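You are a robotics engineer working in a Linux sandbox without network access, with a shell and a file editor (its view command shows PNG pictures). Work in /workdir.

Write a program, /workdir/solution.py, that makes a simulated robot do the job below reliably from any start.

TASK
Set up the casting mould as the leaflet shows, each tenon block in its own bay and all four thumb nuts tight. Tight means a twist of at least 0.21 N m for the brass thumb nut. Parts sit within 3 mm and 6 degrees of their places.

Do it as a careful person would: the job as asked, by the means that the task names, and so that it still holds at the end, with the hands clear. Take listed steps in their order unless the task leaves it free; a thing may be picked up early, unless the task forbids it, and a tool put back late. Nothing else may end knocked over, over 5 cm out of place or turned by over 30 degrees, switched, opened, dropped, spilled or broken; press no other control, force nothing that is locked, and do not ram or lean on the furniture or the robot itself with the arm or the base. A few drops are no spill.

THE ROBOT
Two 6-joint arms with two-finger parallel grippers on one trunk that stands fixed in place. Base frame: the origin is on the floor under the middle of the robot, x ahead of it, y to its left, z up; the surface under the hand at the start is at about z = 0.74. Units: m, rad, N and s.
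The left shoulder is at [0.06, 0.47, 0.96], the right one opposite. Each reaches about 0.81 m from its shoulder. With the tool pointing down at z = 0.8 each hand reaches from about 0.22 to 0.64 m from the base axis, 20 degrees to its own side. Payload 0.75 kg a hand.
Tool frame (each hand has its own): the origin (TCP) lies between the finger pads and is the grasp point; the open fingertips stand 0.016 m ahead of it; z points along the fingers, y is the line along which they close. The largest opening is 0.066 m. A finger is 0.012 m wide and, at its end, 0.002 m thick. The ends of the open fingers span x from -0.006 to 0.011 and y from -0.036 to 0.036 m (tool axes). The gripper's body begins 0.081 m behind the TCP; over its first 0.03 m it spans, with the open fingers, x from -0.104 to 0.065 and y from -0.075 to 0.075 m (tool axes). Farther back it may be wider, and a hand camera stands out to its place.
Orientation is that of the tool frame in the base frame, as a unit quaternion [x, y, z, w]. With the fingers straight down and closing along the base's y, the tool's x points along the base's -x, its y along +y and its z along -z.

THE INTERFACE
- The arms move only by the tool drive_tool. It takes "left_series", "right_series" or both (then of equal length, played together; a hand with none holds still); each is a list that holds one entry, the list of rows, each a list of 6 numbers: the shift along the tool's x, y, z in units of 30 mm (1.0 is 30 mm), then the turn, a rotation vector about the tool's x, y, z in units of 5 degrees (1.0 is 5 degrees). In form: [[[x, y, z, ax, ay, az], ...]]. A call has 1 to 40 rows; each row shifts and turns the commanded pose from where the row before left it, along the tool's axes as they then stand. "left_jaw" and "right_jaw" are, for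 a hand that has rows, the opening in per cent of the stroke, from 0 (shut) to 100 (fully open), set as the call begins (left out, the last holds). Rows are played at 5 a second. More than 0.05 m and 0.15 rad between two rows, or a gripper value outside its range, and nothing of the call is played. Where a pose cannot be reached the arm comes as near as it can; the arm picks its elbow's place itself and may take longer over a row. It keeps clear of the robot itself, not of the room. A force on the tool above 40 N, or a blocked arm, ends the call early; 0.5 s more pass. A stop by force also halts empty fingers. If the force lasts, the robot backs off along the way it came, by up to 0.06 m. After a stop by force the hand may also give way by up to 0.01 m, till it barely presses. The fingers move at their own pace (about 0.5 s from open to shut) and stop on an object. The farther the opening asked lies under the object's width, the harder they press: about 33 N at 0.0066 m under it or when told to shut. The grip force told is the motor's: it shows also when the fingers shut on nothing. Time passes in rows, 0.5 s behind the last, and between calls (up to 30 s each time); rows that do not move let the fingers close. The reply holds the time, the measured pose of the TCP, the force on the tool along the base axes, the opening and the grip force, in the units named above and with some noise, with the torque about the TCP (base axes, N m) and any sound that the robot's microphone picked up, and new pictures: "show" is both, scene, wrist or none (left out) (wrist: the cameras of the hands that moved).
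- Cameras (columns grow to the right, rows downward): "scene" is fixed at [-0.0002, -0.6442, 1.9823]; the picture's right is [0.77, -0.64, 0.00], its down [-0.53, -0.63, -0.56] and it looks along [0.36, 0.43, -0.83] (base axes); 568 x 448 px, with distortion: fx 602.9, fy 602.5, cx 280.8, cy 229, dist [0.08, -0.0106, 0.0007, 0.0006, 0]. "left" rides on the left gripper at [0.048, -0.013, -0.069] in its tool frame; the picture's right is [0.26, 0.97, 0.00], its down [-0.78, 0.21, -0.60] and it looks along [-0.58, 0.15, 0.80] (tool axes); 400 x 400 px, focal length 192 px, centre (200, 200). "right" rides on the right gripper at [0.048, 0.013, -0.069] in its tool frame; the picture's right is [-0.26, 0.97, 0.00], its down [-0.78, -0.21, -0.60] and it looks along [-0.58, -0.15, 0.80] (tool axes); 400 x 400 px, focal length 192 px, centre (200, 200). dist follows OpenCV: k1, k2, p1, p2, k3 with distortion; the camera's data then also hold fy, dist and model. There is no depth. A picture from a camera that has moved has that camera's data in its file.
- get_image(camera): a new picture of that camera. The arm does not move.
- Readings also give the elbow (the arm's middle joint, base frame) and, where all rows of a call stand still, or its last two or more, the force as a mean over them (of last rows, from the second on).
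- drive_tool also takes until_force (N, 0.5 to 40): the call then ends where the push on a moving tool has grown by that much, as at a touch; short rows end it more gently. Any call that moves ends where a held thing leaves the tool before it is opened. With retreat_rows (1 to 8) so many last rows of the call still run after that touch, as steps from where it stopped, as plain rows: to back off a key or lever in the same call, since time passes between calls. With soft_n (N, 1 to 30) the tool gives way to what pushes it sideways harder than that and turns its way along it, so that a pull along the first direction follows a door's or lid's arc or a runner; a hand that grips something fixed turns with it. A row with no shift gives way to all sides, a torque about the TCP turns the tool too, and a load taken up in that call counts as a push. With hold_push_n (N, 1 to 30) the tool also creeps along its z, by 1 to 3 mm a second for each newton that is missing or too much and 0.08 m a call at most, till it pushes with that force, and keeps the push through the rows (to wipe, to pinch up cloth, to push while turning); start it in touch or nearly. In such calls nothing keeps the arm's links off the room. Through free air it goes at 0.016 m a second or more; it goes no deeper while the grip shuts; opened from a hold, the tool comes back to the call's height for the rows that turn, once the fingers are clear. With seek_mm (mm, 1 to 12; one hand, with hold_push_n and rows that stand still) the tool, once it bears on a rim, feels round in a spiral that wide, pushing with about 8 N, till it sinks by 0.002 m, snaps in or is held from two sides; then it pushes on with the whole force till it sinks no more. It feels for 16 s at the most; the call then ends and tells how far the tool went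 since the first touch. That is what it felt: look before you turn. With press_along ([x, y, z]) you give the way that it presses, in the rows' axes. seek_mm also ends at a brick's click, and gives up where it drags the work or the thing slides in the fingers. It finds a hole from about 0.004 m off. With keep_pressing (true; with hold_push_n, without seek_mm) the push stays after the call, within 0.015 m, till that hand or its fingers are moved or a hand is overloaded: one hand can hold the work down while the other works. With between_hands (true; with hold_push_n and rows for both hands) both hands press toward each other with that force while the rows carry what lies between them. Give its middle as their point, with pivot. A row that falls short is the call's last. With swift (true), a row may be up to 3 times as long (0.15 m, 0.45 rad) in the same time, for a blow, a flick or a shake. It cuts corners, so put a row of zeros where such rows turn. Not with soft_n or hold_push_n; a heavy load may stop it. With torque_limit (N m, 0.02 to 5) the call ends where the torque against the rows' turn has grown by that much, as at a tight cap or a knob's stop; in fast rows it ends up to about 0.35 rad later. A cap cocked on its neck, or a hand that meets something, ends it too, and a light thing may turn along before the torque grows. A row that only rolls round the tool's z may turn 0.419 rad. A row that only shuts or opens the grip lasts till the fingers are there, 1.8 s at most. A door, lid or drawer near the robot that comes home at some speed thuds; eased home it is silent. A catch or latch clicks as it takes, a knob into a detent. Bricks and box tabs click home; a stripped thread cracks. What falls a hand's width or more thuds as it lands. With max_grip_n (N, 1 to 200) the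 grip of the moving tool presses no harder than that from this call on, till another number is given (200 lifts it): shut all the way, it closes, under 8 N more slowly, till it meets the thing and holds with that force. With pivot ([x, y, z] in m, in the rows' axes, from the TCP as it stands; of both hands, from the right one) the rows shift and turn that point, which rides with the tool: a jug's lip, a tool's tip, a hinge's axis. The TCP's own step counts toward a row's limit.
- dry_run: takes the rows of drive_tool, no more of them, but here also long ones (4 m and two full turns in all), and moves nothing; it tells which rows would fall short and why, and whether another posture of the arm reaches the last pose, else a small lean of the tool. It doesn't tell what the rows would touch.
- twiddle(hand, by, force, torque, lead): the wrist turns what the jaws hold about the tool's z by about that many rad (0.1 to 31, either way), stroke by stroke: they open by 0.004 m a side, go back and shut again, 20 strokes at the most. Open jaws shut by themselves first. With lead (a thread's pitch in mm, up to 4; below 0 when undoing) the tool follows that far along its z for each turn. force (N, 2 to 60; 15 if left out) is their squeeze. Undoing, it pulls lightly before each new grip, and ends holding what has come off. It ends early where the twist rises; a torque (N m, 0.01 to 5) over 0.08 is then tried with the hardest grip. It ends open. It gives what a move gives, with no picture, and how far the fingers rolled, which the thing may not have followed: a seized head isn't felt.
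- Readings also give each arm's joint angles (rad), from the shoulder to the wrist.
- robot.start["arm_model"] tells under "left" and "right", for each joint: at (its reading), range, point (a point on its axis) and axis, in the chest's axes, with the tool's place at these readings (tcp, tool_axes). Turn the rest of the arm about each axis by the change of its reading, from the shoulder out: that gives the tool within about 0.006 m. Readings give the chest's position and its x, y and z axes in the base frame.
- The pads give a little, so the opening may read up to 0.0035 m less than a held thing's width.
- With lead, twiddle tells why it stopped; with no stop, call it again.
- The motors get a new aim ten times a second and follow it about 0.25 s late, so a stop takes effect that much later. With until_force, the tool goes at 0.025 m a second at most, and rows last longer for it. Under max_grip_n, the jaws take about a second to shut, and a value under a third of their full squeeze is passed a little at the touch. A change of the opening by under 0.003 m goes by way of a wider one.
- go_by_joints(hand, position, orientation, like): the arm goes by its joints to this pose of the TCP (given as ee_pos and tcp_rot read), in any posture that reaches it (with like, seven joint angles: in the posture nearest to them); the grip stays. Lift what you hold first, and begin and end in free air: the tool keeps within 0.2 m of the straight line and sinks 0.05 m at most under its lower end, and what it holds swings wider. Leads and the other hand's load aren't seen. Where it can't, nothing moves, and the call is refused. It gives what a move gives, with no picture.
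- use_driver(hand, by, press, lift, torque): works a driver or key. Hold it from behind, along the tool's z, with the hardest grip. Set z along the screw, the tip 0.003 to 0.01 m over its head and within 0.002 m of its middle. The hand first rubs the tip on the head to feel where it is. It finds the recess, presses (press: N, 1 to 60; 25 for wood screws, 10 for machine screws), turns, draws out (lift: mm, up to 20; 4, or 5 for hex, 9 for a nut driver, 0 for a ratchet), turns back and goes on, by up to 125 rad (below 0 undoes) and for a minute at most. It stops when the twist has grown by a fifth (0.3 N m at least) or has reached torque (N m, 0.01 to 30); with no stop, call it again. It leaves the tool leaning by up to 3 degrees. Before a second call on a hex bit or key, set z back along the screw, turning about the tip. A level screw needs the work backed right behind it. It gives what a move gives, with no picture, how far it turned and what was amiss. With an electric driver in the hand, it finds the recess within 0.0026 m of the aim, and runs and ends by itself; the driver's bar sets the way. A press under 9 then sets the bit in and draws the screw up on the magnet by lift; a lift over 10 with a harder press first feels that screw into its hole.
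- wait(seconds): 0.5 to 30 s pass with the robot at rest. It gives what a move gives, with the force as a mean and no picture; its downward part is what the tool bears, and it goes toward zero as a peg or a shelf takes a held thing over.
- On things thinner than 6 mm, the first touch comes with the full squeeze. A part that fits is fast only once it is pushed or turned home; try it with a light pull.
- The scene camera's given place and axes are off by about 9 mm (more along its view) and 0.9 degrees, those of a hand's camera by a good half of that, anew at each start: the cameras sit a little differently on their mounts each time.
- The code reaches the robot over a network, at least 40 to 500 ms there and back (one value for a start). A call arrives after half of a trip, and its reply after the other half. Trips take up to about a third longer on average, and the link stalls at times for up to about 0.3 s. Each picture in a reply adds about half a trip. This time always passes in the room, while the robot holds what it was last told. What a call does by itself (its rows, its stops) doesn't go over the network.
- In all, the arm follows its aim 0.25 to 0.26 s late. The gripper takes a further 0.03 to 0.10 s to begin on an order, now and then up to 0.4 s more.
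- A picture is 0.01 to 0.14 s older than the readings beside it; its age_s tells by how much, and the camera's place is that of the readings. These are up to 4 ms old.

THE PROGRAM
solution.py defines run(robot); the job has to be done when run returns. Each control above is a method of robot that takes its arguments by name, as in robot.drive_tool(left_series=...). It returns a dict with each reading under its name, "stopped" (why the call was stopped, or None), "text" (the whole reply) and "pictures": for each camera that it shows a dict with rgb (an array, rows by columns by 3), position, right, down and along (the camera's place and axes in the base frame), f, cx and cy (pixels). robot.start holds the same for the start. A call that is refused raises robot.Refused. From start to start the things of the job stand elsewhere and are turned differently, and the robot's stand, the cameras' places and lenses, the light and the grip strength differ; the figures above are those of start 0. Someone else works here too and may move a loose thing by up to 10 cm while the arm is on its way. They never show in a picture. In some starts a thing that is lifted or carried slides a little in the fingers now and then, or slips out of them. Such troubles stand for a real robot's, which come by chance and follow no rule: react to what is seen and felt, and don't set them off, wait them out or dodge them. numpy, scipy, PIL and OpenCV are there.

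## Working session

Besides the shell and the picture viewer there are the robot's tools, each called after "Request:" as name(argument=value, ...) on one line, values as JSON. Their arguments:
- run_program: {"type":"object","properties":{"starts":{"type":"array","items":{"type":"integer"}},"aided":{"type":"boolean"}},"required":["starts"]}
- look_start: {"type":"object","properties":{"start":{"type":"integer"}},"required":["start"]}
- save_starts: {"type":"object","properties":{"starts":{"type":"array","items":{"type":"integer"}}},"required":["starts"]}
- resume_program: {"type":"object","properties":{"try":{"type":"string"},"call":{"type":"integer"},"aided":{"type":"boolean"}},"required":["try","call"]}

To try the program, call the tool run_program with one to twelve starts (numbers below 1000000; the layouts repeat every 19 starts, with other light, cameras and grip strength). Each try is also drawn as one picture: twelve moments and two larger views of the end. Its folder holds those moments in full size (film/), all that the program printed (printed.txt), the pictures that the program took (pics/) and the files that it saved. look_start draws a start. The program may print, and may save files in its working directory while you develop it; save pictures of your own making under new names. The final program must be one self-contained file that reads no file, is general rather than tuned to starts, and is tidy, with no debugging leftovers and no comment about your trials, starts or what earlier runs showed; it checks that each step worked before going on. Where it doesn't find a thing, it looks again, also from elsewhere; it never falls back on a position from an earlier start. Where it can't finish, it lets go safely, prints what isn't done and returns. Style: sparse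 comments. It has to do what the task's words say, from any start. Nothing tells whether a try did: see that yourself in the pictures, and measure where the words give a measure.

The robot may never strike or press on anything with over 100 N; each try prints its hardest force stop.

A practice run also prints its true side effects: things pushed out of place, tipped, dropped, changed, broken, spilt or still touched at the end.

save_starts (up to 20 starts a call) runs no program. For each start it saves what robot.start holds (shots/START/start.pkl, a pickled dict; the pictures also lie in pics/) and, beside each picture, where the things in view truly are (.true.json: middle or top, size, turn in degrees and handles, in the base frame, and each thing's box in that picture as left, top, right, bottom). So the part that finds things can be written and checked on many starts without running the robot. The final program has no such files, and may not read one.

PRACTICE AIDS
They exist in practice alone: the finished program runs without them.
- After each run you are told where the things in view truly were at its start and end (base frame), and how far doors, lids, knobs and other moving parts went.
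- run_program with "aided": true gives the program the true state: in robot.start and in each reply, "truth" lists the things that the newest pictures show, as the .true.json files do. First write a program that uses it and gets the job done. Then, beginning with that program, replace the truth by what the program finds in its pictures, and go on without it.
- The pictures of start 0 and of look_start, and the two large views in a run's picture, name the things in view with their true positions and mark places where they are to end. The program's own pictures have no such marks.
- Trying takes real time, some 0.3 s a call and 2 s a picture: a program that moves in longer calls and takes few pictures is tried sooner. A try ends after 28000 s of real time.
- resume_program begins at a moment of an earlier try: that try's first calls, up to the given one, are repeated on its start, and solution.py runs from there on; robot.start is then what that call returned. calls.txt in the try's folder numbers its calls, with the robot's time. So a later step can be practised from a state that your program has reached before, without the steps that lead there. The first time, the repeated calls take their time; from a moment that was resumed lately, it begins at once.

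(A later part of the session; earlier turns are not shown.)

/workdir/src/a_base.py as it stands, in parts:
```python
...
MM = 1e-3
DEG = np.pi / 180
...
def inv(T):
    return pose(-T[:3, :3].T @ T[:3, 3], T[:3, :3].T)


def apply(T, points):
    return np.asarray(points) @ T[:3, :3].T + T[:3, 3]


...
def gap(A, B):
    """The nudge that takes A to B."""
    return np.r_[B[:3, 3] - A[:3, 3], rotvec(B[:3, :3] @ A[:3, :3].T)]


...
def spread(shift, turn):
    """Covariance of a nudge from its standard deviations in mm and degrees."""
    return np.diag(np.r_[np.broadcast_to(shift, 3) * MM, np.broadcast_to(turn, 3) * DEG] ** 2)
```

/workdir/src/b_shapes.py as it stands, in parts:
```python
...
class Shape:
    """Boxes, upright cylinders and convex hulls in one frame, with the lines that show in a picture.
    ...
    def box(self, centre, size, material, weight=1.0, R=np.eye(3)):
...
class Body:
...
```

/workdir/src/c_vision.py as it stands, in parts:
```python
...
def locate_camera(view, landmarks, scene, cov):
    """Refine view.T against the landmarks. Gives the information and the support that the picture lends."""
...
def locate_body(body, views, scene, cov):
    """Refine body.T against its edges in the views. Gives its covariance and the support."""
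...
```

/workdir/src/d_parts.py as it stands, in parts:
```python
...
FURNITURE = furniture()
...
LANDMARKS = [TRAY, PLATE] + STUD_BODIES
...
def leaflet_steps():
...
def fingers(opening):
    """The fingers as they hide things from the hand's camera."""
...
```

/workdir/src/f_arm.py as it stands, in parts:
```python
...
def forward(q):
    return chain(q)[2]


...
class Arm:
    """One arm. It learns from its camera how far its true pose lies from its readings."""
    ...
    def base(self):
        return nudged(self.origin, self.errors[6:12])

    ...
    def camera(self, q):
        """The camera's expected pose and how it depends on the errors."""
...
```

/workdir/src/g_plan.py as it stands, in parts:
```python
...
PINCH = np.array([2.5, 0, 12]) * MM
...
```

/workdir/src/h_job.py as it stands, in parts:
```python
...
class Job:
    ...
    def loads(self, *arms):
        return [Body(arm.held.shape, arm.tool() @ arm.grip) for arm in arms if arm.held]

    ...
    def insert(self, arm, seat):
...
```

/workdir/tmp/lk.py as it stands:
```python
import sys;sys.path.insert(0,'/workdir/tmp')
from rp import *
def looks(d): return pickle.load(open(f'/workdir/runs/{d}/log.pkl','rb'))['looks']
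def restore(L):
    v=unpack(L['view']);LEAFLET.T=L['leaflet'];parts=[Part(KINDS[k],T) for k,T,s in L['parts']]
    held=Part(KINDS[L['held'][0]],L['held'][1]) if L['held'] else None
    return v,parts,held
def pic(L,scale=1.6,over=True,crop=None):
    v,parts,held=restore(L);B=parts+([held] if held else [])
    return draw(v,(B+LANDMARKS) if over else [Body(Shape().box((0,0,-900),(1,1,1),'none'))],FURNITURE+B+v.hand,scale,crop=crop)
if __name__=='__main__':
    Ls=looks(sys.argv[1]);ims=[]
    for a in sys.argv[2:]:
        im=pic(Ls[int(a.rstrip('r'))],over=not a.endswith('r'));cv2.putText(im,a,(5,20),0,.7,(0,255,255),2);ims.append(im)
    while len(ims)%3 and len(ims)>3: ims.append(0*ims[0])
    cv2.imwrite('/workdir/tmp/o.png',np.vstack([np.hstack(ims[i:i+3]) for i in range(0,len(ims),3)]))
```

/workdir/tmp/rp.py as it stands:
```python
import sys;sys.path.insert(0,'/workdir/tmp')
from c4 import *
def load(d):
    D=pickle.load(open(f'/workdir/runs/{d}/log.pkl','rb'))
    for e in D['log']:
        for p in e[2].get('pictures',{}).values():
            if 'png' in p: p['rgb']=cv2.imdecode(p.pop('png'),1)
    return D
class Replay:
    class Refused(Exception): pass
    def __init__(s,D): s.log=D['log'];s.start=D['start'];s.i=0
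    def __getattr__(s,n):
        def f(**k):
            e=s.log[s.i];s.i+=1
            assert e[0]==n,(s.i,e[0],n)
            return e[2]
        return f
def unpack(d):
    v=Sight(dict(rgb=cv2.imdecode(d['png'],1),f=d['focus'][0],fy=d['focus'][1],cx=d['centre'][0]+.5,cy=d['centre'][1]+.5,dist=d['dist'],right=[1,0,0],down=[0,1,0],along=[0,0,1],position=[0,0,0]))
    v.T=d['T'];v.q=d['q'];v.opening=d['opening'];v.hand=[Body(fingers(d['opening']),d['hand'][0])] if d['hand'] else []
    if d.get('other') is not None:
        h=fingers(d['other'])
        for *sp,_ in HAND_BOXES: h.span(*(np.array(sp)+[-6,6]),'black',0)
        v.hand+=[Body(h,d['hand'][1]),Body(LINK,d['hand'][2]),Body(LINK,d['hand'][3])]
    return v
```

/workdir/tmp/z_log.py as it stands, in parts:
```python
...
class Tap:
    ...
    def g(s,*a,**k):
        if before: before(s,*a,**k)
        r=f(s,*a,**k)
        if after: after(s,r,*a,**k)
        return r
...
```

```bash
cd /workdir; for s in 3 10 4; do echo == $s; grep 'SEATED\|TROUBLE\|  in ' runs/018_start$s/trace.txt | cut -c1-200 | head -14; done; ls runs/018_start3; cat tmp/lc.py
```

```text
== 3
101 t179   in [2.3, 2.7, 2.3, 2.8]
105 t183  NOT SEATED blue tenon block at (46, 47) mm on the plate [0.32, 0.47][0.69, 0.83] [1.4, 0.7, -3.6][-1.3, 3.3, -0.7] fit0.47
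150 t237   in [2.0, 2.2, 2.0, 2.2]
154 t241  NOT SEATED blue tenon block at (46, 47) mm on the plate [0.2, 0.46, 0.33][0.63, 0.93, 0.8] [-1.3, -0.4, -1.1][0.6, 14.2, 1.0] fit0.46
166 t275 TROUBLE the blue tenon block is not where it seemed to be
200 t350 TROUBLE the blue tenon block is not where it seemed to be
248 t441 TROUBLE no clear way for the left arm
265 t470 TROUBLE no clear way for the left arm
327 t573   in [2.3, 3.0, 2.1, 2.8]
331 t578  NOT SEATED blue tenon block at (46, 47) mm on the plate [0.31, 0.47][0.8, 0.93] [2.8, 0.1, -2.3][0.0, 1.4, 0.5] fit0.47
346 t599   in [2.7, 2.8, 2.7, 2.9]
350 t603  NOT SEATED blue tenon block at (46, 47) mm on the plate [0.4, 0.48][0.86, 0.95] [-1.4, -0.2, -0.6][-0.6, 14.4, -0.7] fit0.48
360 t628 TROUBLE the blue tenon block is not where it seemed to be
== 10
106 t200 TROUBLE the blue tenon block does not go in
138 t252   in [2.2, 2.3, 2.1, 2.2]
142 t256  NOT SEATED blue tenon block at (46, 47) mm on the plate [0.14, 0.48, 0.31][0.55, 0.92, 0.75] [-2.5, 1.1, -2.9][-0.9, 2.6, 0.5] fit0.48
222 t406 TROUBLE the blue tenon block does not go in
287 t500 TROUBLE the blue tenon block does not go in
318 t550   in [4.3, 4.1, 4.2, 4.0]
322 t555  NOT SEATED blue tenon block at (46, 47) mm on the plate [0.2, 0.48, 0.25][0.5, 0.78, 0.54] [-4.4, 1.8, -3.3][0.3, 4.4, 1.3] fit0.48
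332 t586 TROUBLE the blue tenon block is not where it seemed to be
354 t627   in [2.4, 2.4, 2.5, 2.5]
358 t632  NOT SEATED blue tenon block at (46, 47) mm on the plate [0.24, 0.56, 0.29][0.58, 0.89, 0.62] [-0.6, 1.2, -1.9][-2.0, -12.6, -0.1] fit0.56
374 t660   in [5.3, 5.2, 5.4, 5.3]
378 t665  NOT SEATED blue tenon block at (46, 47) mm on the plate [0.19, 0.49, 0.25][0.5, 0.79, 0.56] [-2.9, 1.3, -3.8][0.7, 4.1, 1.6] fit0.49
456 t808 TROUBLE the blue tenon block does not go in
495 t876 TROUBLE no clear way for the left arm
== 4
70 t128   in [2.6, 2.4, 2.9, 2.7]
74 t132  NOT SEATED blue tenon block at (46, 47) mm on the plate [0.34, 0.44][0.77, 0.86] [1.1, 0.8, -2.0][-1.4, 2.8, -0.9] fit0.44
104 t181   in [2.4, 2.7, 2.5, 2.8]
108 t186  NOT SEATED blue tenon block at (46, 47) mm on the plate [0.34, 0.45][0.72, 0.83] [1.0, 0.7, -2.2][-1.3, 2.4, -1.0] fit0.45
139 t234   in [3.2, 3.4, 3.3, 3.4]
143 t239  NOT SEATED blue tenon block at (46, 47) mm on the plate [0.35, 0.47][0.73, 0.85] [2.1, 0.3, -2.5][-1.2, 2.2, -1.7] fit0.47
171 t283   in [3.3, 3.2, 3.6, 3.5]
175 t288  NOT SEATED blue tenon block at (46, 47) mm on the plate [0.33, 0.46][0.73, 0.85] [1.0, 0.7, -2.4][-2.0, -4.3, -1.7] fit0.46
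190 t308   in [3.1, 3.3, 3.8, 3.9]
194 t312  NOT SEATED blue tenon block at (46, 47) mm on the plate [0.34, 0.46][0.75, 0.86] [1.0, 0.8, -2.4][-1.7, 2.2, -0.7] fit0.46
212 t339   in [4.3, 4.3, 4.4, 4.3]
216 t344  NOT SEATED blue tenon block at (46, 47) mm on the plate [0.34, 0.47][0.75, 0.87] [1.4, 0.0, -2.4][-1.2, 2.2, -1.2] fit0.47
243 t385   in [2.3, 2.1, 2.7, 2.5]
247 t389  NOT SEATED blue tenon block at (46, 47) mm on the plate [0.34, 0.46][0.74, 0.86] [1.0, 0.0, -2.4][-2.6, -4.4, -2.7] fit0.46
calls.txt
film
film.png
log.pkl
pics
printed.txt
snaps.pkl
solution.py
trace.txt
import sys;sys.path.insert(0,'/workdir/tmp')
from lk import *
def crop(L,over,size=170,px=400,at=None):
    v,parts,held=restore(L);B=parts+([held] if held else [])
    c=v.project(held.T[:3,3] if held else apply(L['tool'],PINCH) if at is None else at);sc=px/size
    M=np.array([[sc,0,px/2-sc*c[0]],[0,sc,px/2-sc*c[1]]]);im=cv2.warpAffine((255*(v.rgb[:,:,::-1]/255)**.7).astype(np.uint8),M,(px,px),flags=cv2.INTER_CUBIC)
    if over:
        e=Edges(v,B+LANDMARKS,FURNITURE+B+v.hand,3)
        for q,i in zip(e.pixel@M[:,:2].T+M[:,2],e.index): cv2.circle(im,tuple(np.round(q*8).astype(int)),9,(0,255,255) if held and i==len(B)-1 else (255,255,0),-1,cv2.LINE_AA,3)
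    return im
if __name__=='__main__':
    ims=[];size=170;at=None
    for a in sys.argv[1:]:
        if 'start' in a: Ls=looks(a);d=a;continue
        if a[0]=='s': size=int(a[1:]);continue
        if a[0]=='@': at=np.array(eval(a[1:]))*MM if a[1:] else None;continue
        im=crop(Ls[int(a.rstrip('r'))],not a.endswith('r'),size,at=at);cv2.putText(im,d[9:]+':'+a,(5,20),0,.6,(0,0,255),2);ims.append(im)
    while len(ims)%4 and len(ims)>4: ims.append(0*ims[0])
    cv2.imwrite('/workdir/tmp/o.png',np.vstack([np.hstack(ims[i:i+4]) for i in range(0,len(ims),4)]))
```

```bash
cd /workdir; export OPENBLAS_NUM_THREADS=1; grep -n 'look#' runs/018_start3/trace.txt | awk '$1~/:(10[0-9]|9[89]) */' | cut -c1-100; python3 tmp/lc.py 018_start4 s130 @46,47,34 7r 7 8r 8 018_start10 4r 4 5r 5
```

```text
71:101 t179  look#15 cam [0.65] drift [0.2] held[0.33, 0.33, 0.33][0.82, 0.81, 0.81] [-0.0, 0.0, -0.
74:105 t183  look#16 cam [0.64] drift [0.2]
78:107 t185  look#17 cam [0.66] drift [0.2]
```

View /workdir/tmp/o.png

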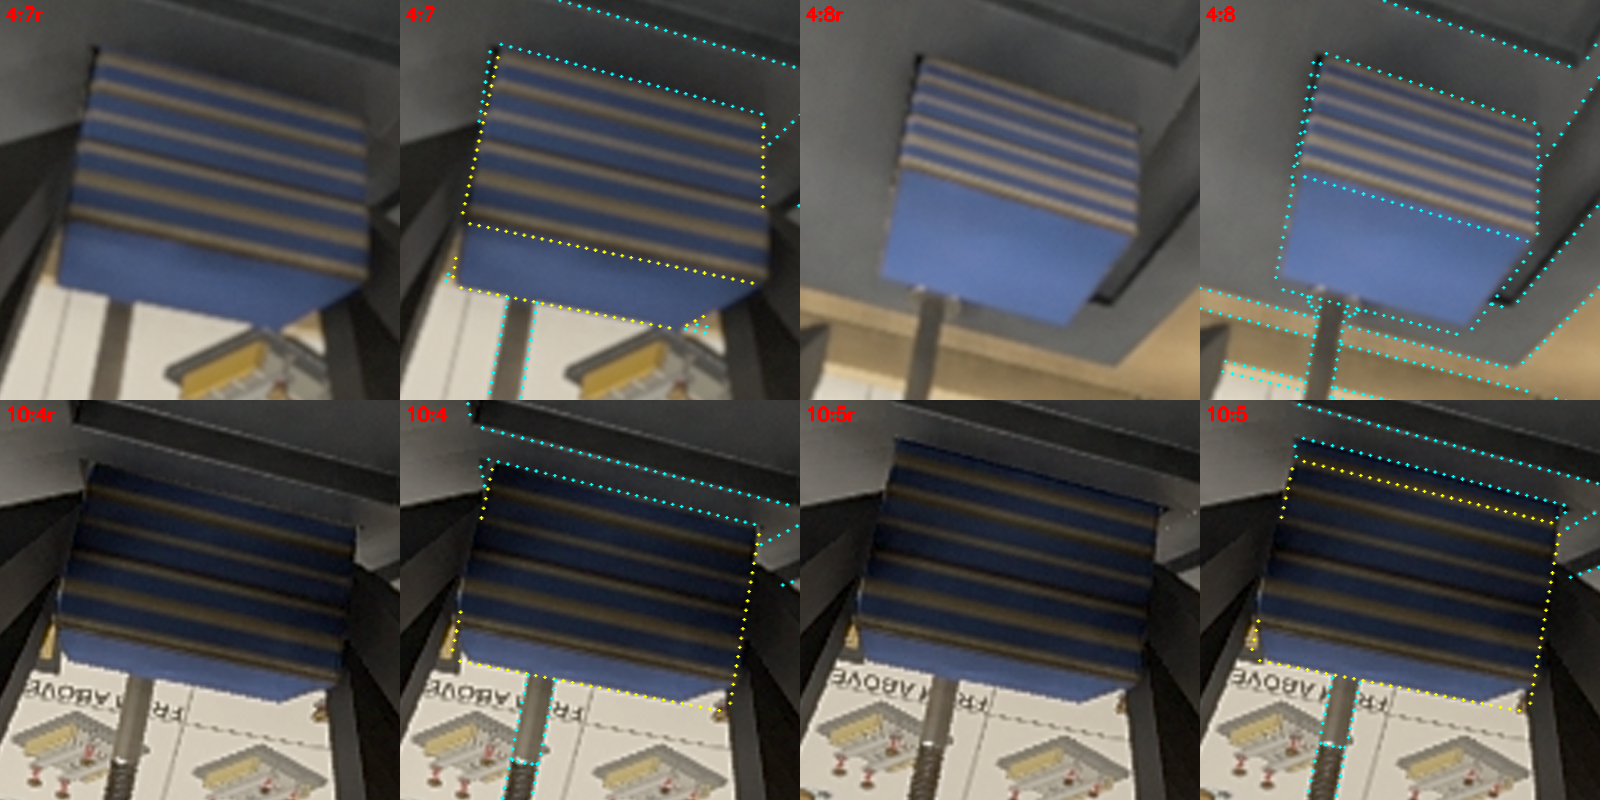

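```bash
cd /workdir; ls shots | head -30; python3 - <<'E'
import json,glob
seen=set()
for f in sorted(glob.glob('shots/*/pics/*scene*.true.json')):
    d=json.load(open(f))
    L=d if isinstance(d,list) else d.get('things',d)
    for t in L:
        if 'block' in str(t.get('name','')): print(f.split('/')[1],{k:v for k,v in t.items() if k!='box'})
E
```

```text
0
1
10
11
12
13
14
15
16
17
18
2
3
4
5
6
7
8
9
0 {'name': 'red tenon block', 'centre': [0.364, -0.402, 0.756], 'size': [0.045, 0.032, 0.032], 'yaw': -94.0, 'tilt': 0, 'foot_top_z': [0.74, 0.772]}
0 {'name': 'green tenon block', 'centre': [0.306, -0.285, 0.756], 'size': [0.045, 0.032, 0.032], 'yaw': -5.0, 'tilt': 0, 'foot_top_z': [0.74, 0.772]}
0 {'name': 'blue tenon block', 'centre': [0.551, -0.379, 0.762], 'size': [0.045, 0.032, 0.032], 'yaw': -38.0, 'tilt': 17, 'foot_top_z': [0.74, 0.785]}
1 {'name': 'red tenon block', 'centre': [0.307, -0.15, 0.756], 'size': [0.045, 0.032, 0.032], 'yaw': -5.0, 'tilt': 0, 'foot_top_z': [0.74, 0.772]}
1 {'name': 'green tenon block', 'centre': [0.391, -0.24, 0.768], 'size': [0.045, 0.032, 0.032], 'yaw': 58.0, 'tilt': 0, 'foot_top_z': [0.752, 0.784]}
1 {'name': 'blue tenon block', 'centre': [0.521, -0.268, 0.768], 'size': [0.045, 0.032, 0.032], 'yaw': -22.0, 'tilt': 0, 'foot_top_z': [0.752, 0.784]}
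10 {'name': 'red tenon block', 'centre': [0.719, -0.271, 0.756], 'size': [0.045, 0.032, 0.032], 'yaw': -163.0, 'tilt': 0, 'foot_top_z': [0.74, 0.772]}
10 {'name': 'green tenon block', 'centre': [0.378, -0.359, 0.756], 'size': [0.045, 0.032, 0.032], 'yaw': 37.0, 'tilt': 0, 'foot_top_z': [0.74, 0.772]}
10 {'name': 'blue tenon block', 'centre': [0.319, -0.12, 0.756], 'size': [0.045, 0.032, 0.032], 'yaw': 165.0, 'tilt': 0, 'foot_top_z': [0.74, 0.772]}
11 {'name': 'red tenon block', 'centre': [0.534, -0.243, 0.768], 'size': [0.045, 0.032, 0.032], 'yaw': -61.0, 'tilt': 0, 'foot_top_z': [0.752, 0.784]}
11 {'name': 'green tenon block', 'centre': [0.366, -0.164, 0.756], 'size': [0.045, 0.032, 0.032], 'yaw': -8.0, 'tilt': 0, 'foot_top_z': [0.74, 0.772]}
11 {'name': 'blue tenon block', 'centre': [0.456, -0.249, 0.768], 'size': [0.045, 0.032, 0.032], 'yaw': -7.0, 'tilt': 0, 'foot_top_z': [0.752, 0.784]}
12 {'name': 'red tenon block', 'centre': [0.409, -0.255, 0.768], 'size': [0.045, 0.032, 0.032], 'yaw': 119.0, 'tilt': 0, 'foot_top_z': [0.752, 0.784]}
12 {'name': 'green tenon block', 'centre': [0.513, -0.355, 0.756], 'size': [0.045, 0.032, 0.032], 'yaw': 79.0, 'tilt': 0, 'foot_top_z': [0.74, 0.772]}
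12 {'name': 'blue tenon block', 'centre': [0.585, -0.191, 0.768], 'size': [0.045, 0.032, 0.032], 'yaw': 163.0, 'tilt': 0, 'foot_top_z': [0.752, 0.784]}
13 {'name': 'red tenon block', 'centre': [0.713, -0.224, 0.756], 'size': [0.045, 0.032, 0.032], 'yaw': -160.0, 'tilt': 0, 'foot_top_z': [0.74, 0.772]}
13 {'name': 'green tenon block', 'centre': [0.54, -0.23, 0.768], 'size': [0.045, 0.032, 0.032], 'yaw': 176.0, 'tilt': 0, 'foot_top_z': [0.752, 0.784]}
13 {'name': 'blue tenon block', 'centre': [0.318, -0.261, 0.756], 'size': [0.045, 0.032, 0.032], 'yaw': -46.0, 'tilt': 0, 'foot_top_z': [0.74, 0.772]}
14 {'name': 'red tenon block', 'centre': [0.506, -0.404, 0.756], 'size': [0.045, 0.032, 0.032], 'yaw': -29.0, 'tilt': 0, 'foot_top_z': [0.74, 0.772]}
14 {'name': 'green tenon block', 'centre': [0.353, -0.104, 0.756], 'size': [0.045, 0.032, 0.032], 'yaw': -70.0, 'tilt': 0, 'foot_top_z': [0.74, 0.772]}
14 {'name': 'blue tenon block', 'centre': [0.4, -0.28, 0.763], 'size': [0.045, 0.032, 0.032], 'yaw': -170.0, 'tilt': 20, 'foot_top_z': [0.74, 0.785]}
15 {'name': 'red tenon block', 'centre': [0.331, -0.261, 0.756], 'size': [0.045, 0.032, 0.032], 'yaw': 15.0, 'tilt': 0, 'foot_top_z': [0.74, 0.772]}
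15 {'name': 'green tenon block', 'centre': [0.59, -0.303, 0.756], 'size': [0.045, 0.032, 0.032], 'yaw': -156.0, 'tilt': 0, 'foot_top_z': [0.74, 0.772]}
15 {'name': 'blue tenon block', 'centre': [0.446, -0.281, 0.762], 'size': [0.045, 0.032, 0.032], 'yaw': 124.0, 'tilt': 15, 'foot_top_z': [0.74, 0.785]}
16 {'name': 'red tenon block', 'centre': [0.35, -0.256, 0.763], 'size': [0.045, 0.032, 0.032], 'yaw': 141.0, 'tilt': 16, 'foot_top_z': [0.74, 0.786]}
16 {'name': 'green tenon block', 'centre': [0.525, -0.394, 0.756], 'size': [0.045, 0.032, 0.032], 'yaw': -29.0, 'tilt': 90, 'foot_top_z': [0.74, 0.772]}
16 {'name': 'blue tenon block', 'centre': [0.335, -0.376, 0.756], 'size': [0.045, 0.032, 0.032], 'yaw': 88.0, 'tilt': 0, 'foot_top_z': [0.74, 0.772]}
17 {'name': 'red tenon block', 'centre': [0.371, -0.052, 0.756], 'size': [0.045, 0.032, 0.032], 'yaw': 75.0, 'tilt': 0, 'foot_top_z': [0.74, 0.772]}
17 {'name': 'green tenon block', 'centre': [0.479, -0.282, 0.768], 'size': [0.045, 0.032, 0.032], 'yaw': -176.0, 'tilt': 0, 'foot_top_z': [0.752, 0.784]}
17 {'name': 'blue tenon block', 'centre': [0.74, -0.277, 0.756], 'size': [0.045, 0.032, 0.032], 'yaw': 164.0, 'tilt': 0, 'foot_top_z': [0.74, 0.772]}
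18 {'name': 'red tenon block', 'centre': [0.375, -0.146, 0.756], 'size': [0.045, 0.032, 0.032], 'yaw': 126.0, 'tilt': 0, 'foot_top_z': [0.74, 0.772]}
18 {'name': 'green tenon block', 'centre': [0.388, -0.377, 0.756], 'size': [0.045, 0.032, 0.032], 'yaw': -48.0, 'tilt': 90, 'foot_top_z': [0.74, 0.772]}
18 {'name': 'blue tenon block', 'centre': [0.763, -0.323, 0.756], 'size': [0.045, 0.032, 0.032], 'yaw': -167.0, 'tilt': 0, 'foot_top_z': [0.74, 0.772]}
2 {'name': 'red tenon block', 'centre': [0.401, -0.195, 0.768], 'size': [0.045, 0.032, 0.032], 'yaw': 93.0, 'tilt': 0, 'foot_top_z': [0.752, 0.784]}
2 {'name': 'green tenon block', 'centre': [0.46, -0.172, 0.768], 'size': [0.045, 0.032, 0.032], 'yaw': -60.0, 'tilt': 0, 'foot_top_z': [0.752, 0.784]}
2 {'name': 'blue tenon block', 'centre': [0.701, -0.173, 0.756], 'size': [0.045, 0.032, 0.032], 'yaw': -110.0, 'tilt': 0, 'foot_top_z': [0.74, 0.772]}
3 {'name': 'red tenon block', 'centre': [0.497, -0.4, 0.756], 'size': [0.045, 0.032, 0.032], 'yaw': 165.0, 'tilt': 0, 'foot_top_z': [0.74, 0.772]}
3 {'name': 'green tenon block', 'centre': [0.31, -0.202, 0.756], 'size': [0.045, 0.032, 0.032], 'yaw': -18.0, 'tilt': 0, 'foot_top_z': [0.74, 0.772]}
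3 {'name': 'blue tenon block', 'centre': [0.349, -0.338, 0.762], 'size': [0.045, 0.032, 0.032], 'yaw': 165.0, 'tilt': 18, 'foot_top_z': [0.74, 0.785]}
4 {'name': 'red tenon block', 'centre': [0.35, -0.262, 0.756], 'size': [0.045, 0.032, 0.032], 'yaw': 158.0, 'tilt': 0, 'foot_top_z': [0.74, 0.772]}
4 {'name': 'green tenon block', 'centre': [0.425, -0.238, 0.768], 'size': [0.045, 0.032, 0.032], 'yaw': -82.0, 'tilt': 0, 'foot_top_z': [0.752, 0.784]}
4 {'name': 'blue tenon block', 'centre': [0.561, -0.252, 0.768], 'size': [0.045, 0.032, 0.032], 'yaw': -113.0, 'tilt': 0, 'foot_top_z': [0.752, 0.784]}
5 {'name': 'red tenon block', 'centre': [0.424, -0.304, 0.756], 'size': [0.045, 0.032, 0.032], 'yaw': 106.0, 'tilt': 0, 'foot_top_z': [0.74, 0.772]}
5 {'name': 'green tenon block', 'centre': [0.602, -0.299, 0.756], 'size': [0.045, 0.032, 0.032], 'yaw': -129.0, 'tilt': 0, 'foot_top_z': [0.74, 0.772]}
5 {'name': 'blue tenon block', 'centre': [0.569, -0.199, 0.768], 'size': [0.045, 0.032, 0.032], 'yaw': -168.0, 'tilt': 0, 'foot_top_z': [0.752, 0.784]}
6 {'name': 'red tenon block', 'centre': [0.333, -0.305, 0.756], 'size': [0.045, 0.032, 0.032], 'yaw': 84.0, 'tilt': 0, 'foot_top_z': [0.74, 0.772]}
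6 {'name': 'green tenon block', 'centre': [0.519, -0.177, 0.768], 'size': [0.045, 0.032, 0.032], 'yaw': -40.0, 'tilt': 0, 'foot_top_z': [0.752, 0.784]}
6 {'name': 'blue tenon block', 'centre': [0.718, -0.184, 0.756], 'size': [0.045, 0.032, 0.032], 'yaw': -59.0, 'tilt': 0, 'foot_top_z': [0.74, 0.772]}
7 {'name': 'red tenon block', 'centre': [0.378, -0.036, 0.756], 'size': [0.045, 0.032, 0.032], 'yaw': 110.0, 'tilt': 0, 'foot_top_z': [0.74, 0.772]}
7 {'name': 'green tenon block', 'centre': [0.738, -0.293, 0.756], 'size': [0.045, 0.032, 0.032], 'yaw': -76.0, 'tilt': 0, 'foot_top_z': [0.74, 0.772]}
7 {'name': 'blue tenon block', 'centre': [0.373, -0.219, 0.756], 'size': [0.045, 0.032, 0.032], 'yaw': -4.0, 'tilt': 0, 'foot_top_z': [0.74, 0.772]}
8 {'name': 'red tenon block', 'centre': [0.695, -0.321, 0.756], 'size': [0.045, 0.032, 0.032], 'yaw': 145.0, 'tilt': 0, 'foot_top_z': [0.74, 0.772]}
8 {'name': 'green tenon block', 'centre': [0.581, -0.399, 0.756], 'size': [0.045, 0.032, 0.032], 'yaw': -26.0, 'tilt': 90, 'foot_top_z': [0.74, 0.772]}
8 {'name': 'blue tenon block', 'centre': [0.336, -0.163, 0.756], 'size': [0.045, 0.032, 0.032], 'yaw': 73.0, 'tilt': 90, 'foot_top_z': [0.74, 0.772]}
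9 {'name': 'red tenon block', 'centre': [0.498, -0.389, 0.756], 'size': [0.045, 0.032, 0.032], 'yaw': 122.0, 'tilt': 0, 'foot_top_z': [0.74, 0.772]}
9 {'name': 'green tenon block', 'centre': [0.354, -0.167, 0.756], 'size': [0.045, 0.032, 0.032], 'yaw': -18.0, 'tilt': 0, 'foot_top_z': [0.74, 0.772]}
9 {'name': 'blue tenon block', 'centre': [0.553, -0.26, 0.768], 'size': [0.045, 0.032, 0.032], 'yaw': -25.0, 'tilt': 0, 'foot_top_z': [0.752, 0.784]}
```

```bash
cd /workdir; tail -30 runs/018_start4/printed.txt | cut -c1-600; cat tmp/lk.py
```

```text
seated 0 troubles 1 cpu 51
import sys;sys.path.insert(0,'/workdir/tmp')
from rp import *
def looks(d): return pickle.load(open(f'/workdir/runs/{d}/log.pkl','rb'))['looks']
def restore(L):
    v=unpack(L['view']);LEAFLET.T=L['leaflet'];parts=[Part(KINDS[k],T) for k,T,s in L['parts']]
    held=Part(KINDS[L['held'][0]],L['held'][1]) if L['held'] else None
    return v,parts,held
def pic(L,scale=1.6,over=True,crop=None):
    v,parts,held=restore(L);B=parts+([held] if held else [])
    return draw(v,(B+LANDMARKS) if over else [Body(Shape().box((0,0,-900),(1,1,1),'none'))],FURNITURE+B+v.hand,scale,crop=crop)
if __name__=='__main__':
    Ls=looks(sys.argv[1]);ims=[]
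    for a in sys.argv[2:]:
        im=pic(Ls[int(a.rstrip('r'))],over=not a.endswith('r'));cv2.putText(im,a,(5,20),0,.7,(0,255,255),2);ims.append(im)
    while len(ims)%3 and len(ims)>3: ims.append(0*ims[0])
    cv2.imwrite('/workdir/tmp/o.png',np.vstack([np.hstack(ims[i:i+3]) for i in range(0,len(ims),3)]))
```

```bash
cd /workdir; grep -l seek_mm runs/*/solution.py | head
```

```text
(no output)
```

```bash
cd /workdir; cat tmp/rp.py | head -30; cat tmp/res.py; grep -B1 'NOT SEATED' runs/018_start4/trace.txt | grep look | cut -c1-60;  grep -B1 'NOT SEATED' runs/018_start3/trace.txt | grep look | cut -c1-60; grep -B1 'NOT SEATED' runs/018_start10/trace.txt | grep look | cut -c1-60
```

```text
import sys;sys.path.insert(0,'/workdir/tmp')
from c4 import *
def load(d):
    D=pickle.load(open(f'/workdir/runs/{d}/log.pkl','rb'))
    for e in D['log']:
        for p in e[2].get('pictures',{}).values():
            if 'png' in p: p['rgb']=cv2.imdecode(p.pop('png'),1)
    return D
class Replay:
    class Refused(Exception): pass
    def __init__(s,D): s.log=D['log'];s.start=D['start'];s.i=0
    def __getattr__(s,n):
        def f(**k):
            e=s.log[s.i];s.i+=1
            assert e[0]==n,(s.i,e[0],n)
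            return e[2]
        return f
def unpack(d):
    v=Sight(dict(rgb=cv2.imdecode(d['png'],1),f=d['focus'][0],fy=d['focus'][1],cx=d['centre'][0]+.5,cy=d['centre'][1]+.5,dist=d['dist'],right=[1,0,0],down=[0,1,0],along=[0,0,1],position=[0,0,0]))
    v.T=d['T'];v.q=d['q'];v.opening=d['opening'];v.hand=[Body(fingers(d['opening']),d['hand'][0])] if d['hand'] else []
    if d.get('other') is not None:
        h=fingers(d['other'])
        for *sp,_ in HAND_BOXES: h.span(*(np.array(sp)+[-6,6]),'black',0)
        v.hand+=[Body(h,d['hand'][1]),Body(LINK,d['hand'][2]),Body(LINK,d['hand'][3])]
    return v
import pickle,sys,base64,zlib
S=pickle.load(open(f'/workdir/runs/{sys.argv[1]}/snaps.pkl','rb'))
open('/workdir/tmp/r.py','w').write('import base64,zlib\nRESUME=zlib.decompress(base64.b64decode(%r))\n'%base64.b64encode(zlib.compress(S[int(sys.argv[2])])))
74 t132  look#8 cam [0.63] drift [0.3]
108 t186  look#15 cam [0.62] drift [0.3]
143 t239  look#23 cam [0.62] drift [0.9]
175 t288  look#30 cam [0.62] drift [0.6]
194 t312  look#35 cam [0.6] drift [0.9]
216 t344  look#40 cam [0.6] drift [1.2]
247 t389  look#47 cam [0.6] drift [1.1]
274 t430  look#53 cam [0.59] drift [0.9]
308 t483  look#61 cam [0.6] drift [0.6]
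335 t521  look#68 cam [0.59] drift [0.7]
474 t761  look#97 cam [0.59] drift [0.6]
511 t819  look#106 cam [0.59] drift [0.9]
549 t881  look#115 cam [0.6] drift [0.3]
105 t183  look#16 cam [0.64] drift [0.2]
154 t241  look#35 cam [0.67] drift [0.4]
331 t578  look#94 cam [0.6] drift [0.7]
350 t603  look#99 cam [0.68] drift [0.6]
142 t256  look#26 cam [0.39] drift [1.2]
322 t555  look#77 cam [0.38] drift [0.2]
358 t632  look#90 cam [0.38] drift [0.3]
378 t665  look#95 cam [0.41] drift [0.2]
```

```bash
cd /workdir; export OPENBLAS_NUM_THREADS=1; cat > tmp/q10.py <<'E'
import sys;sys.path.insert(0,'/workdir/tmp')
from lk import *
np.set_printoptions(suppress=True,precision=1,linewidth=200)
cases=[('018_start4',[8,15,30,47]),('018_start3',[16,35,94,99]),('018_start10',[26,77,90,95])]
seat=leaflet_steps()[0][0]
for d,ks in cases:
    Ls=looks(d)
    for k in ks:
        v,parts,held=restore(Ls[k]);out=[]
        for s in (0,.4,.8,1.2):
            b=Body(Shape(3.4).box((0,0,0),(45-2*s,32-2*s,32-2*s),'blue'),seat.T.copy())
            f0=locate_body(b,[v],FURNITURE+[b],spread((.7,.7,.1),.3))[1];g0=gap(seat.T,b.T)
            b.T=seat.T.copy()
            f=locate_body(b,[v],FURNITURE+[b],spread(2,2))[1];g=gap(seat.T,b.T)
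            out.append('%.2f %.2f %s'%(f0,f,np.r_[g[:3]/MM,g[4]/DEG]))
        print(d[4:],k,' | '.join(out))
E
python3 tmp/q10.py; python3 tmp/lc.py 018_start3 s110 @46,47,36 16r 16 35r 35 018_start10 26r 26 90r 90
```

```text
start4 8 0.29 0.45 [ 1.5  1.  -2.2  2.4] | 0.39 0.46 [ 0.2  0.8 -0.6  2. ] | 0.43 0.45 [-0.9  0.6  0.9  1.5] | 0.37 0.45 [-2.   0.3  2.4  1. ]
start4 15 0.22 0.44 [ 1.1  0.8 -2.2  2.1] | 0.39 0.45 [ 0.   0.7 -0.7  1.6] | 0.44 0.46 [-1.   0.4  0.8  1. ] | 0.37 0.46 [-2.3  0.2  2.4  0.6]
start4 30 0.24 0.46 [ 1.4  0.9 -2.3  2. ] | 0.39 0.47 [ 0.3  0.8 -0.8  1.5] | 0.45 0.46 [-0.9  0.6  0.8  1. ] | 0.37 0.46 [-2.1  0.3  2.3  0.5]
start4 47 0.22 0.45 [ 1.3  0.3 -2.3  2. ] | 0.39 0.46 [ 0.3  0.2 -0.8  1.4] | 0.45 0.46 [-1.  -0.   0.8  0.9] | 0.37 0.45 [-2.2 -0.2  2.4  0.4]
start3 16 0.18 0.46 [ 1.4  0.7 -3.5  2.9] | 0.36 0.47 [ 0.4  0.7 -1.7  2.3] | 0.44 0.46 [-0.3  0.7 -0.2  1.6] | 0.44 0.47 [-1.2  0.6  1.4  0.9]
start3 35 0.19 0.42 [-1.2 -0.5 -1.9 -0.2] | 0.42 0.42 [-2.1 -0.5 -0.1 -0.7] | 0.38 0.42 [-1.9 -0.5  0.7  3.4] | 0.34 0.36 [-3.8 -0.7  3.4  3.9]
start3 94 0.21 0.46 [ 2.6  0.1 -2.3  1.4] | 0.36 0.46 [ 0.9 -0.  -1.1  1.2] | 0.45 0.46 [-0.6 -0.1 -0.   1. ] | 0.40 0.45 [-2.  -0.2  1.1  0.7]
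start3 99 0.21 0.43 [-1.2  0.1 -1.5  0. ] | 0.42 0.42 [-2.1  0.1  0.3 -0.3] | 0.38 0.41 [-1.4 -0.   0.6  3.4] | 0.35 0.38 [-1.4 -0.3  1.4  2.1]
start10 26 0.14 0.48 [-2.1  1.1 -3.2  2.2] | 0.16 0.49 [-2.8  1.2 -1.9  1.5] | 0.20 0.48 [-3.9  1.1 -0.4  0.9] | 0.19 0.46 [-4.7  1.   1.   0.2]
start10 77 0.17 0.47 [-3.9  1.7 -3.7  3.3] | 0.21 0.49 [-4.5  1.8 -2.   2.4] | 0.22 0.48 [-5.1  1.8 -0.3  1.5] | 0.15 0.47 [-5.9  1.7  1.6  0.7]
start10 90 0.22 0.50 [-1.7  1.4 -1.8 -4.8] | 0.27 0.49 [-2.7  1.3  0.2 -5.5] | 0.40 0.50 [-3.6  1.1  2.1 -6. ] | 0.33 0.34 [-3.2  1.3  2.5 -0.6]
start10 95 0.18 0.48 [-2.6  1.2 -3.9  3.2] | 0.22 0.48 [-3.2  1.2 -2.3  2.2] | 0.23 0.49 [-4.   1.1 -0.3  1.5] | 0.17 0.47 [-4.8  1.   1.6  0.6]
```

View /workdir/tmp/o.png

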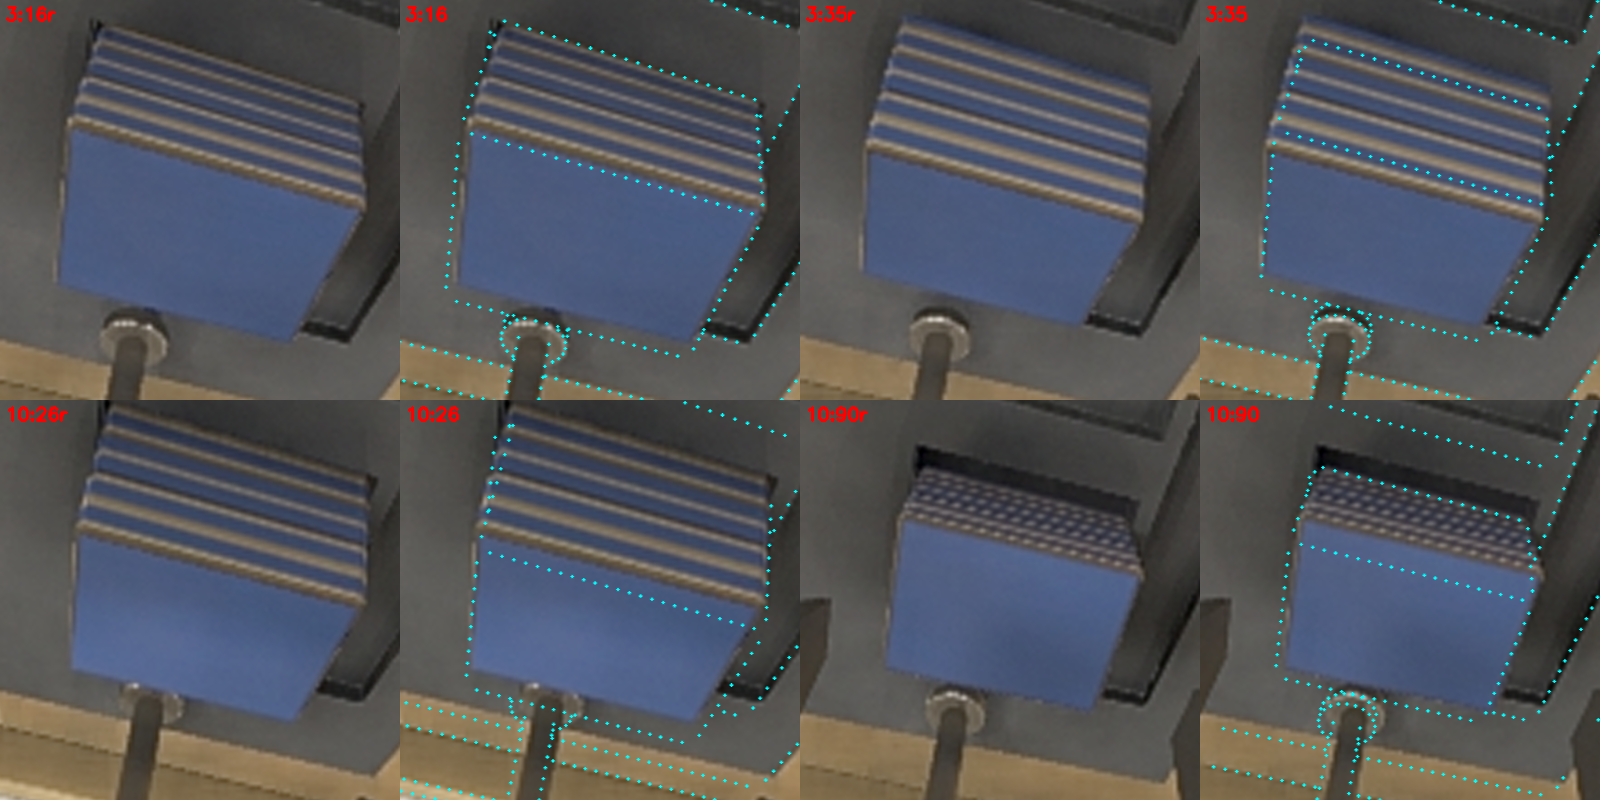

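```bash
cd /workdir; export OPENBLAS_NUM_THREADS=1; cat > tmp/q11.py <<'E'
import sys;sys.path.insert(0,'/workdir/tmp')
from lk import *
np.set_printoptions(suppress=True,precision=1,linewidth=200)
d=sys.argv[1];D=load(d);Ls=D['looks'];S=pickle.load(open(f'/workdir/runs/{d}/snaps.pkl','rb'));S0=pickle.loads(S[min(S)])
R=Replay(D);arms={}
for n,a in zip(('left','right'),S0['arms']):
    arms[n]=Arm(R,n);arms[n].__dict__.update(a)
def f(g): return np.r_[g[:3]/MM,g[3:]/DEG]
for k in range(int(sys.argv[2]),int(sys.argv[3])):
    L=Ls[k];v,parts,held=restore(L);a=arms[L['arm']];used=v.T.copy();pred=a.camera(v.q)[0]
    grip=inv(L['tool'])@held.T if held else None
    tool=a.base@forward(v.q+a.errors[:6]);v.T=pred
    v.hand=[Body(fingers(v.opening),tool)]+([Body(held.shape,tool@grip)] if held else [])
    info,fit=locate_camera(v,LANDMARKS,FURNITURE+parts,spread(2,.6))
    def tip(T): return (apply(T@inv(pred)@tool,PINCH)-apply(tool,PINCH))/MM
    print(k,L['arm'][0],'held' if held else '    ','used',tip(used),'free %.2f'%fit,tip(v.T),f(gap(pred,v.T))[3:],'at',apply(tool,PINCH)/MM)
E
python3 tmp/q11.py 018_start10 0 32
```

```text
0 l      used [ 1.2  0.4 -1.3] free 0.53 [ 0.9  0.5 -0.8] [ 0.3 -0.   0.1] at [-181.4 -192.9   48.3]
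1 l      used [ 1.2  1.6 -1.6] free 0.50 [ 0.5  0.6 -0.2] [0.3 0.3 0.2] at [-241.1 -181.4   47.1]
2 l held used [ 1.2  1.6 -1.7] free 0.56 [ 0.4  0.8 -0.3] [0.4 0.3 0.2] at [-240.6 -179.8   46.5]
3 l held used [-3.1 -0.5 -1. ] free 0.72 [-3.2 -0.5 -1. ] [ 0.   0.1 -0.3] at [40.5 48.9 62. ]
4 l held used [-3.4 -0.6 -2. ] free 0.62 [-3.4 -0.6 -2. ] [ 0.1  0.2 -0.4] at [44.1 49.3 36.3]
5 l held used [-3.5 -0.4 -2.1] free 0.64 [-3.5 -0.4 -2.1] [ 0.1  0.2 -0.4] at [43.3 47.8 40.6]
6 l held used [-2.8 -1.2 -2.1] free 0.64 [-2.8 -1.2 -2.1] [ 0.1  0.2 -0.6] at [42.7 48.2 40.5]
7 l held used [-2.  -1.7 -1.7] free 0.65 [-1.9 -1.7 -1.7] [ 0.   0.1 -0.8] at [43.1 50.5 36.2]
8 l held used [-1.8 -2.4 -1.8] free 0.65 [-1.7 -2.5 -1.8] [ 0.1  0.1 -1. ] at [42.9 51.3 36.2]
9 l held used [-0.7 -2.4 -1.3] free 0.65 [-0.6 -2.5 -1.3] [ 0.1  0.1 -1.2] at [40.1 52.4 40.3]
10 l held used [-1.  -2.6 -1.7] free 0.64 [-0.8 -2.8 -1.6] [ 0.1  0.1 -1.3] at [40.2 49.3 40.3]
11 l held used [-0.7 -2.8 -2. ] free 0.64 [-0.6 -3.  -2. ] [ 0.1  0.2 -1.3] at [40.2 50.4 40.5]
12 l held used [-0.6 -2.7 -1.7] free 0.64 [-0.4 -2.8 -1.7] [ 0.1  0.1 -1.3] at [40.2 51.1 40.1]
13 l held used [ 0.1 -3.2 -1.9] free 0.63 [ 0.3 -3.5 -1.9] [ 0.1  0.1 -1.5] at [40.2 52.4 37.6]
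14 l held used [ 0.2 -3.2 -1.9] free 0.62 [ 0.7 -3.8 -1.8] [ 0.1  0.  -1.8] at [35.9 50.  41. ]
15 l held used [-2.3 -3.7 -1.9] free 0.62 [ 1.7 -4.8 -1.9] [ 0.1  0.1 -2. ] at [36.4 48.6 41.1]
16 l held used [-3.3 -0.9 -1.9] free 0.61 [ 1.9 -4.6 -1.9] [ 0.1  0.1 -2.1] at [38.9 52.3 36.3]
17 l held used [-3.3 -3.7 -2.2] free 0.59 [ 1.7 -4.9 -2.1] [ 0.2  0.  -2.1] at [41.8 48.4 41.1]
18 l held used [-2.9 -4.3 -1.6] free 0.54 [ 2.4 -4.6 -0.8] [-0.4  1.5 -1.7] at [ 28.5  61.4 103.6]
19 l held used [-0.2  0.4 -0.6] free 0.49 [-2.  -0.1  1.3] [-0.1  0.5 -0.2] at [-183.4 -197.4   22.9]
20 l      used [ 0.6 -0.4 -1.1] free 0.48 [ 0.5  0.4 -0.9] [0.3 0.  0.1] at [-184.2 -204.2   46.8]
21 l held used [ 0.4 -0.5 -0.5] free 0.47 [-0.1 -0.   0.2] [-0.   0.1  0. ] at [-186.6 -204.6   48.1]
22 l held used [-1.5 -4.4 -0.3] free 0.72 [ 3.  -5.3 -0.2] [-0.1 -0.  -1.8] at [47.  53.  54.3]
23 l held used [-1.7 -4.  -0.5] free 0.75 [ 2.6 -5.  -0.4] [-0.1 -0.1 -1.9] at [45.9 53.5 36.6]
24 l held used [-2.1 -4.2 -0.1] free 0.76 [ 2.8 -5.3 -0. ] [-0.1 -0.1 -1.9] at [45.4 52.8 36.2]
25 l held used [-2.1 -3.8 -0.4] free 0.71 [ 2.9 -4.9  0.1] [-0.2 -0.4 -2. ] at [44.5 53.1 35.2]
26 l      used [-1.9 -4.4 -0.3] free 0.54 [ 2.8 -5.1  0. ] [-0.4  1.1 -1.5] at [44.2 53.3 84.8]
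27 l      used [-0.9 -3.5 -0.2] free 0.63 [ 4.2 -4.4 -0.6] [ 0.  -0.5 -1.5] at [42.9 52.8 74.6]
28 l held used [-0.1 -3.1  0.4] free 0.75 [ 3.5 -3.7 -0.3] [-0.  -0.3 -1.4] at [40.2 51.5 76.3]
29 l held used [-1.1 -2.9  0. ] free 0.72 [ 4.3 -3.5 -1.2] [ 0.2  1.  -1. ] at [42.8 51.6 57.5]
30 l held used [-1.  -3.  -0.2] free 0.68 [ 4.  -3.7 -0.9] [ 0.1  0.8 -1.2] at [44.7 50.6 37.6]
31 l held used [-0.8 -2.6 -0.2] free 0.69 [ 3.5 -3.3  0.2] [-0.  -0.6 -1.4] at [43.3 50.4 37.4]
```

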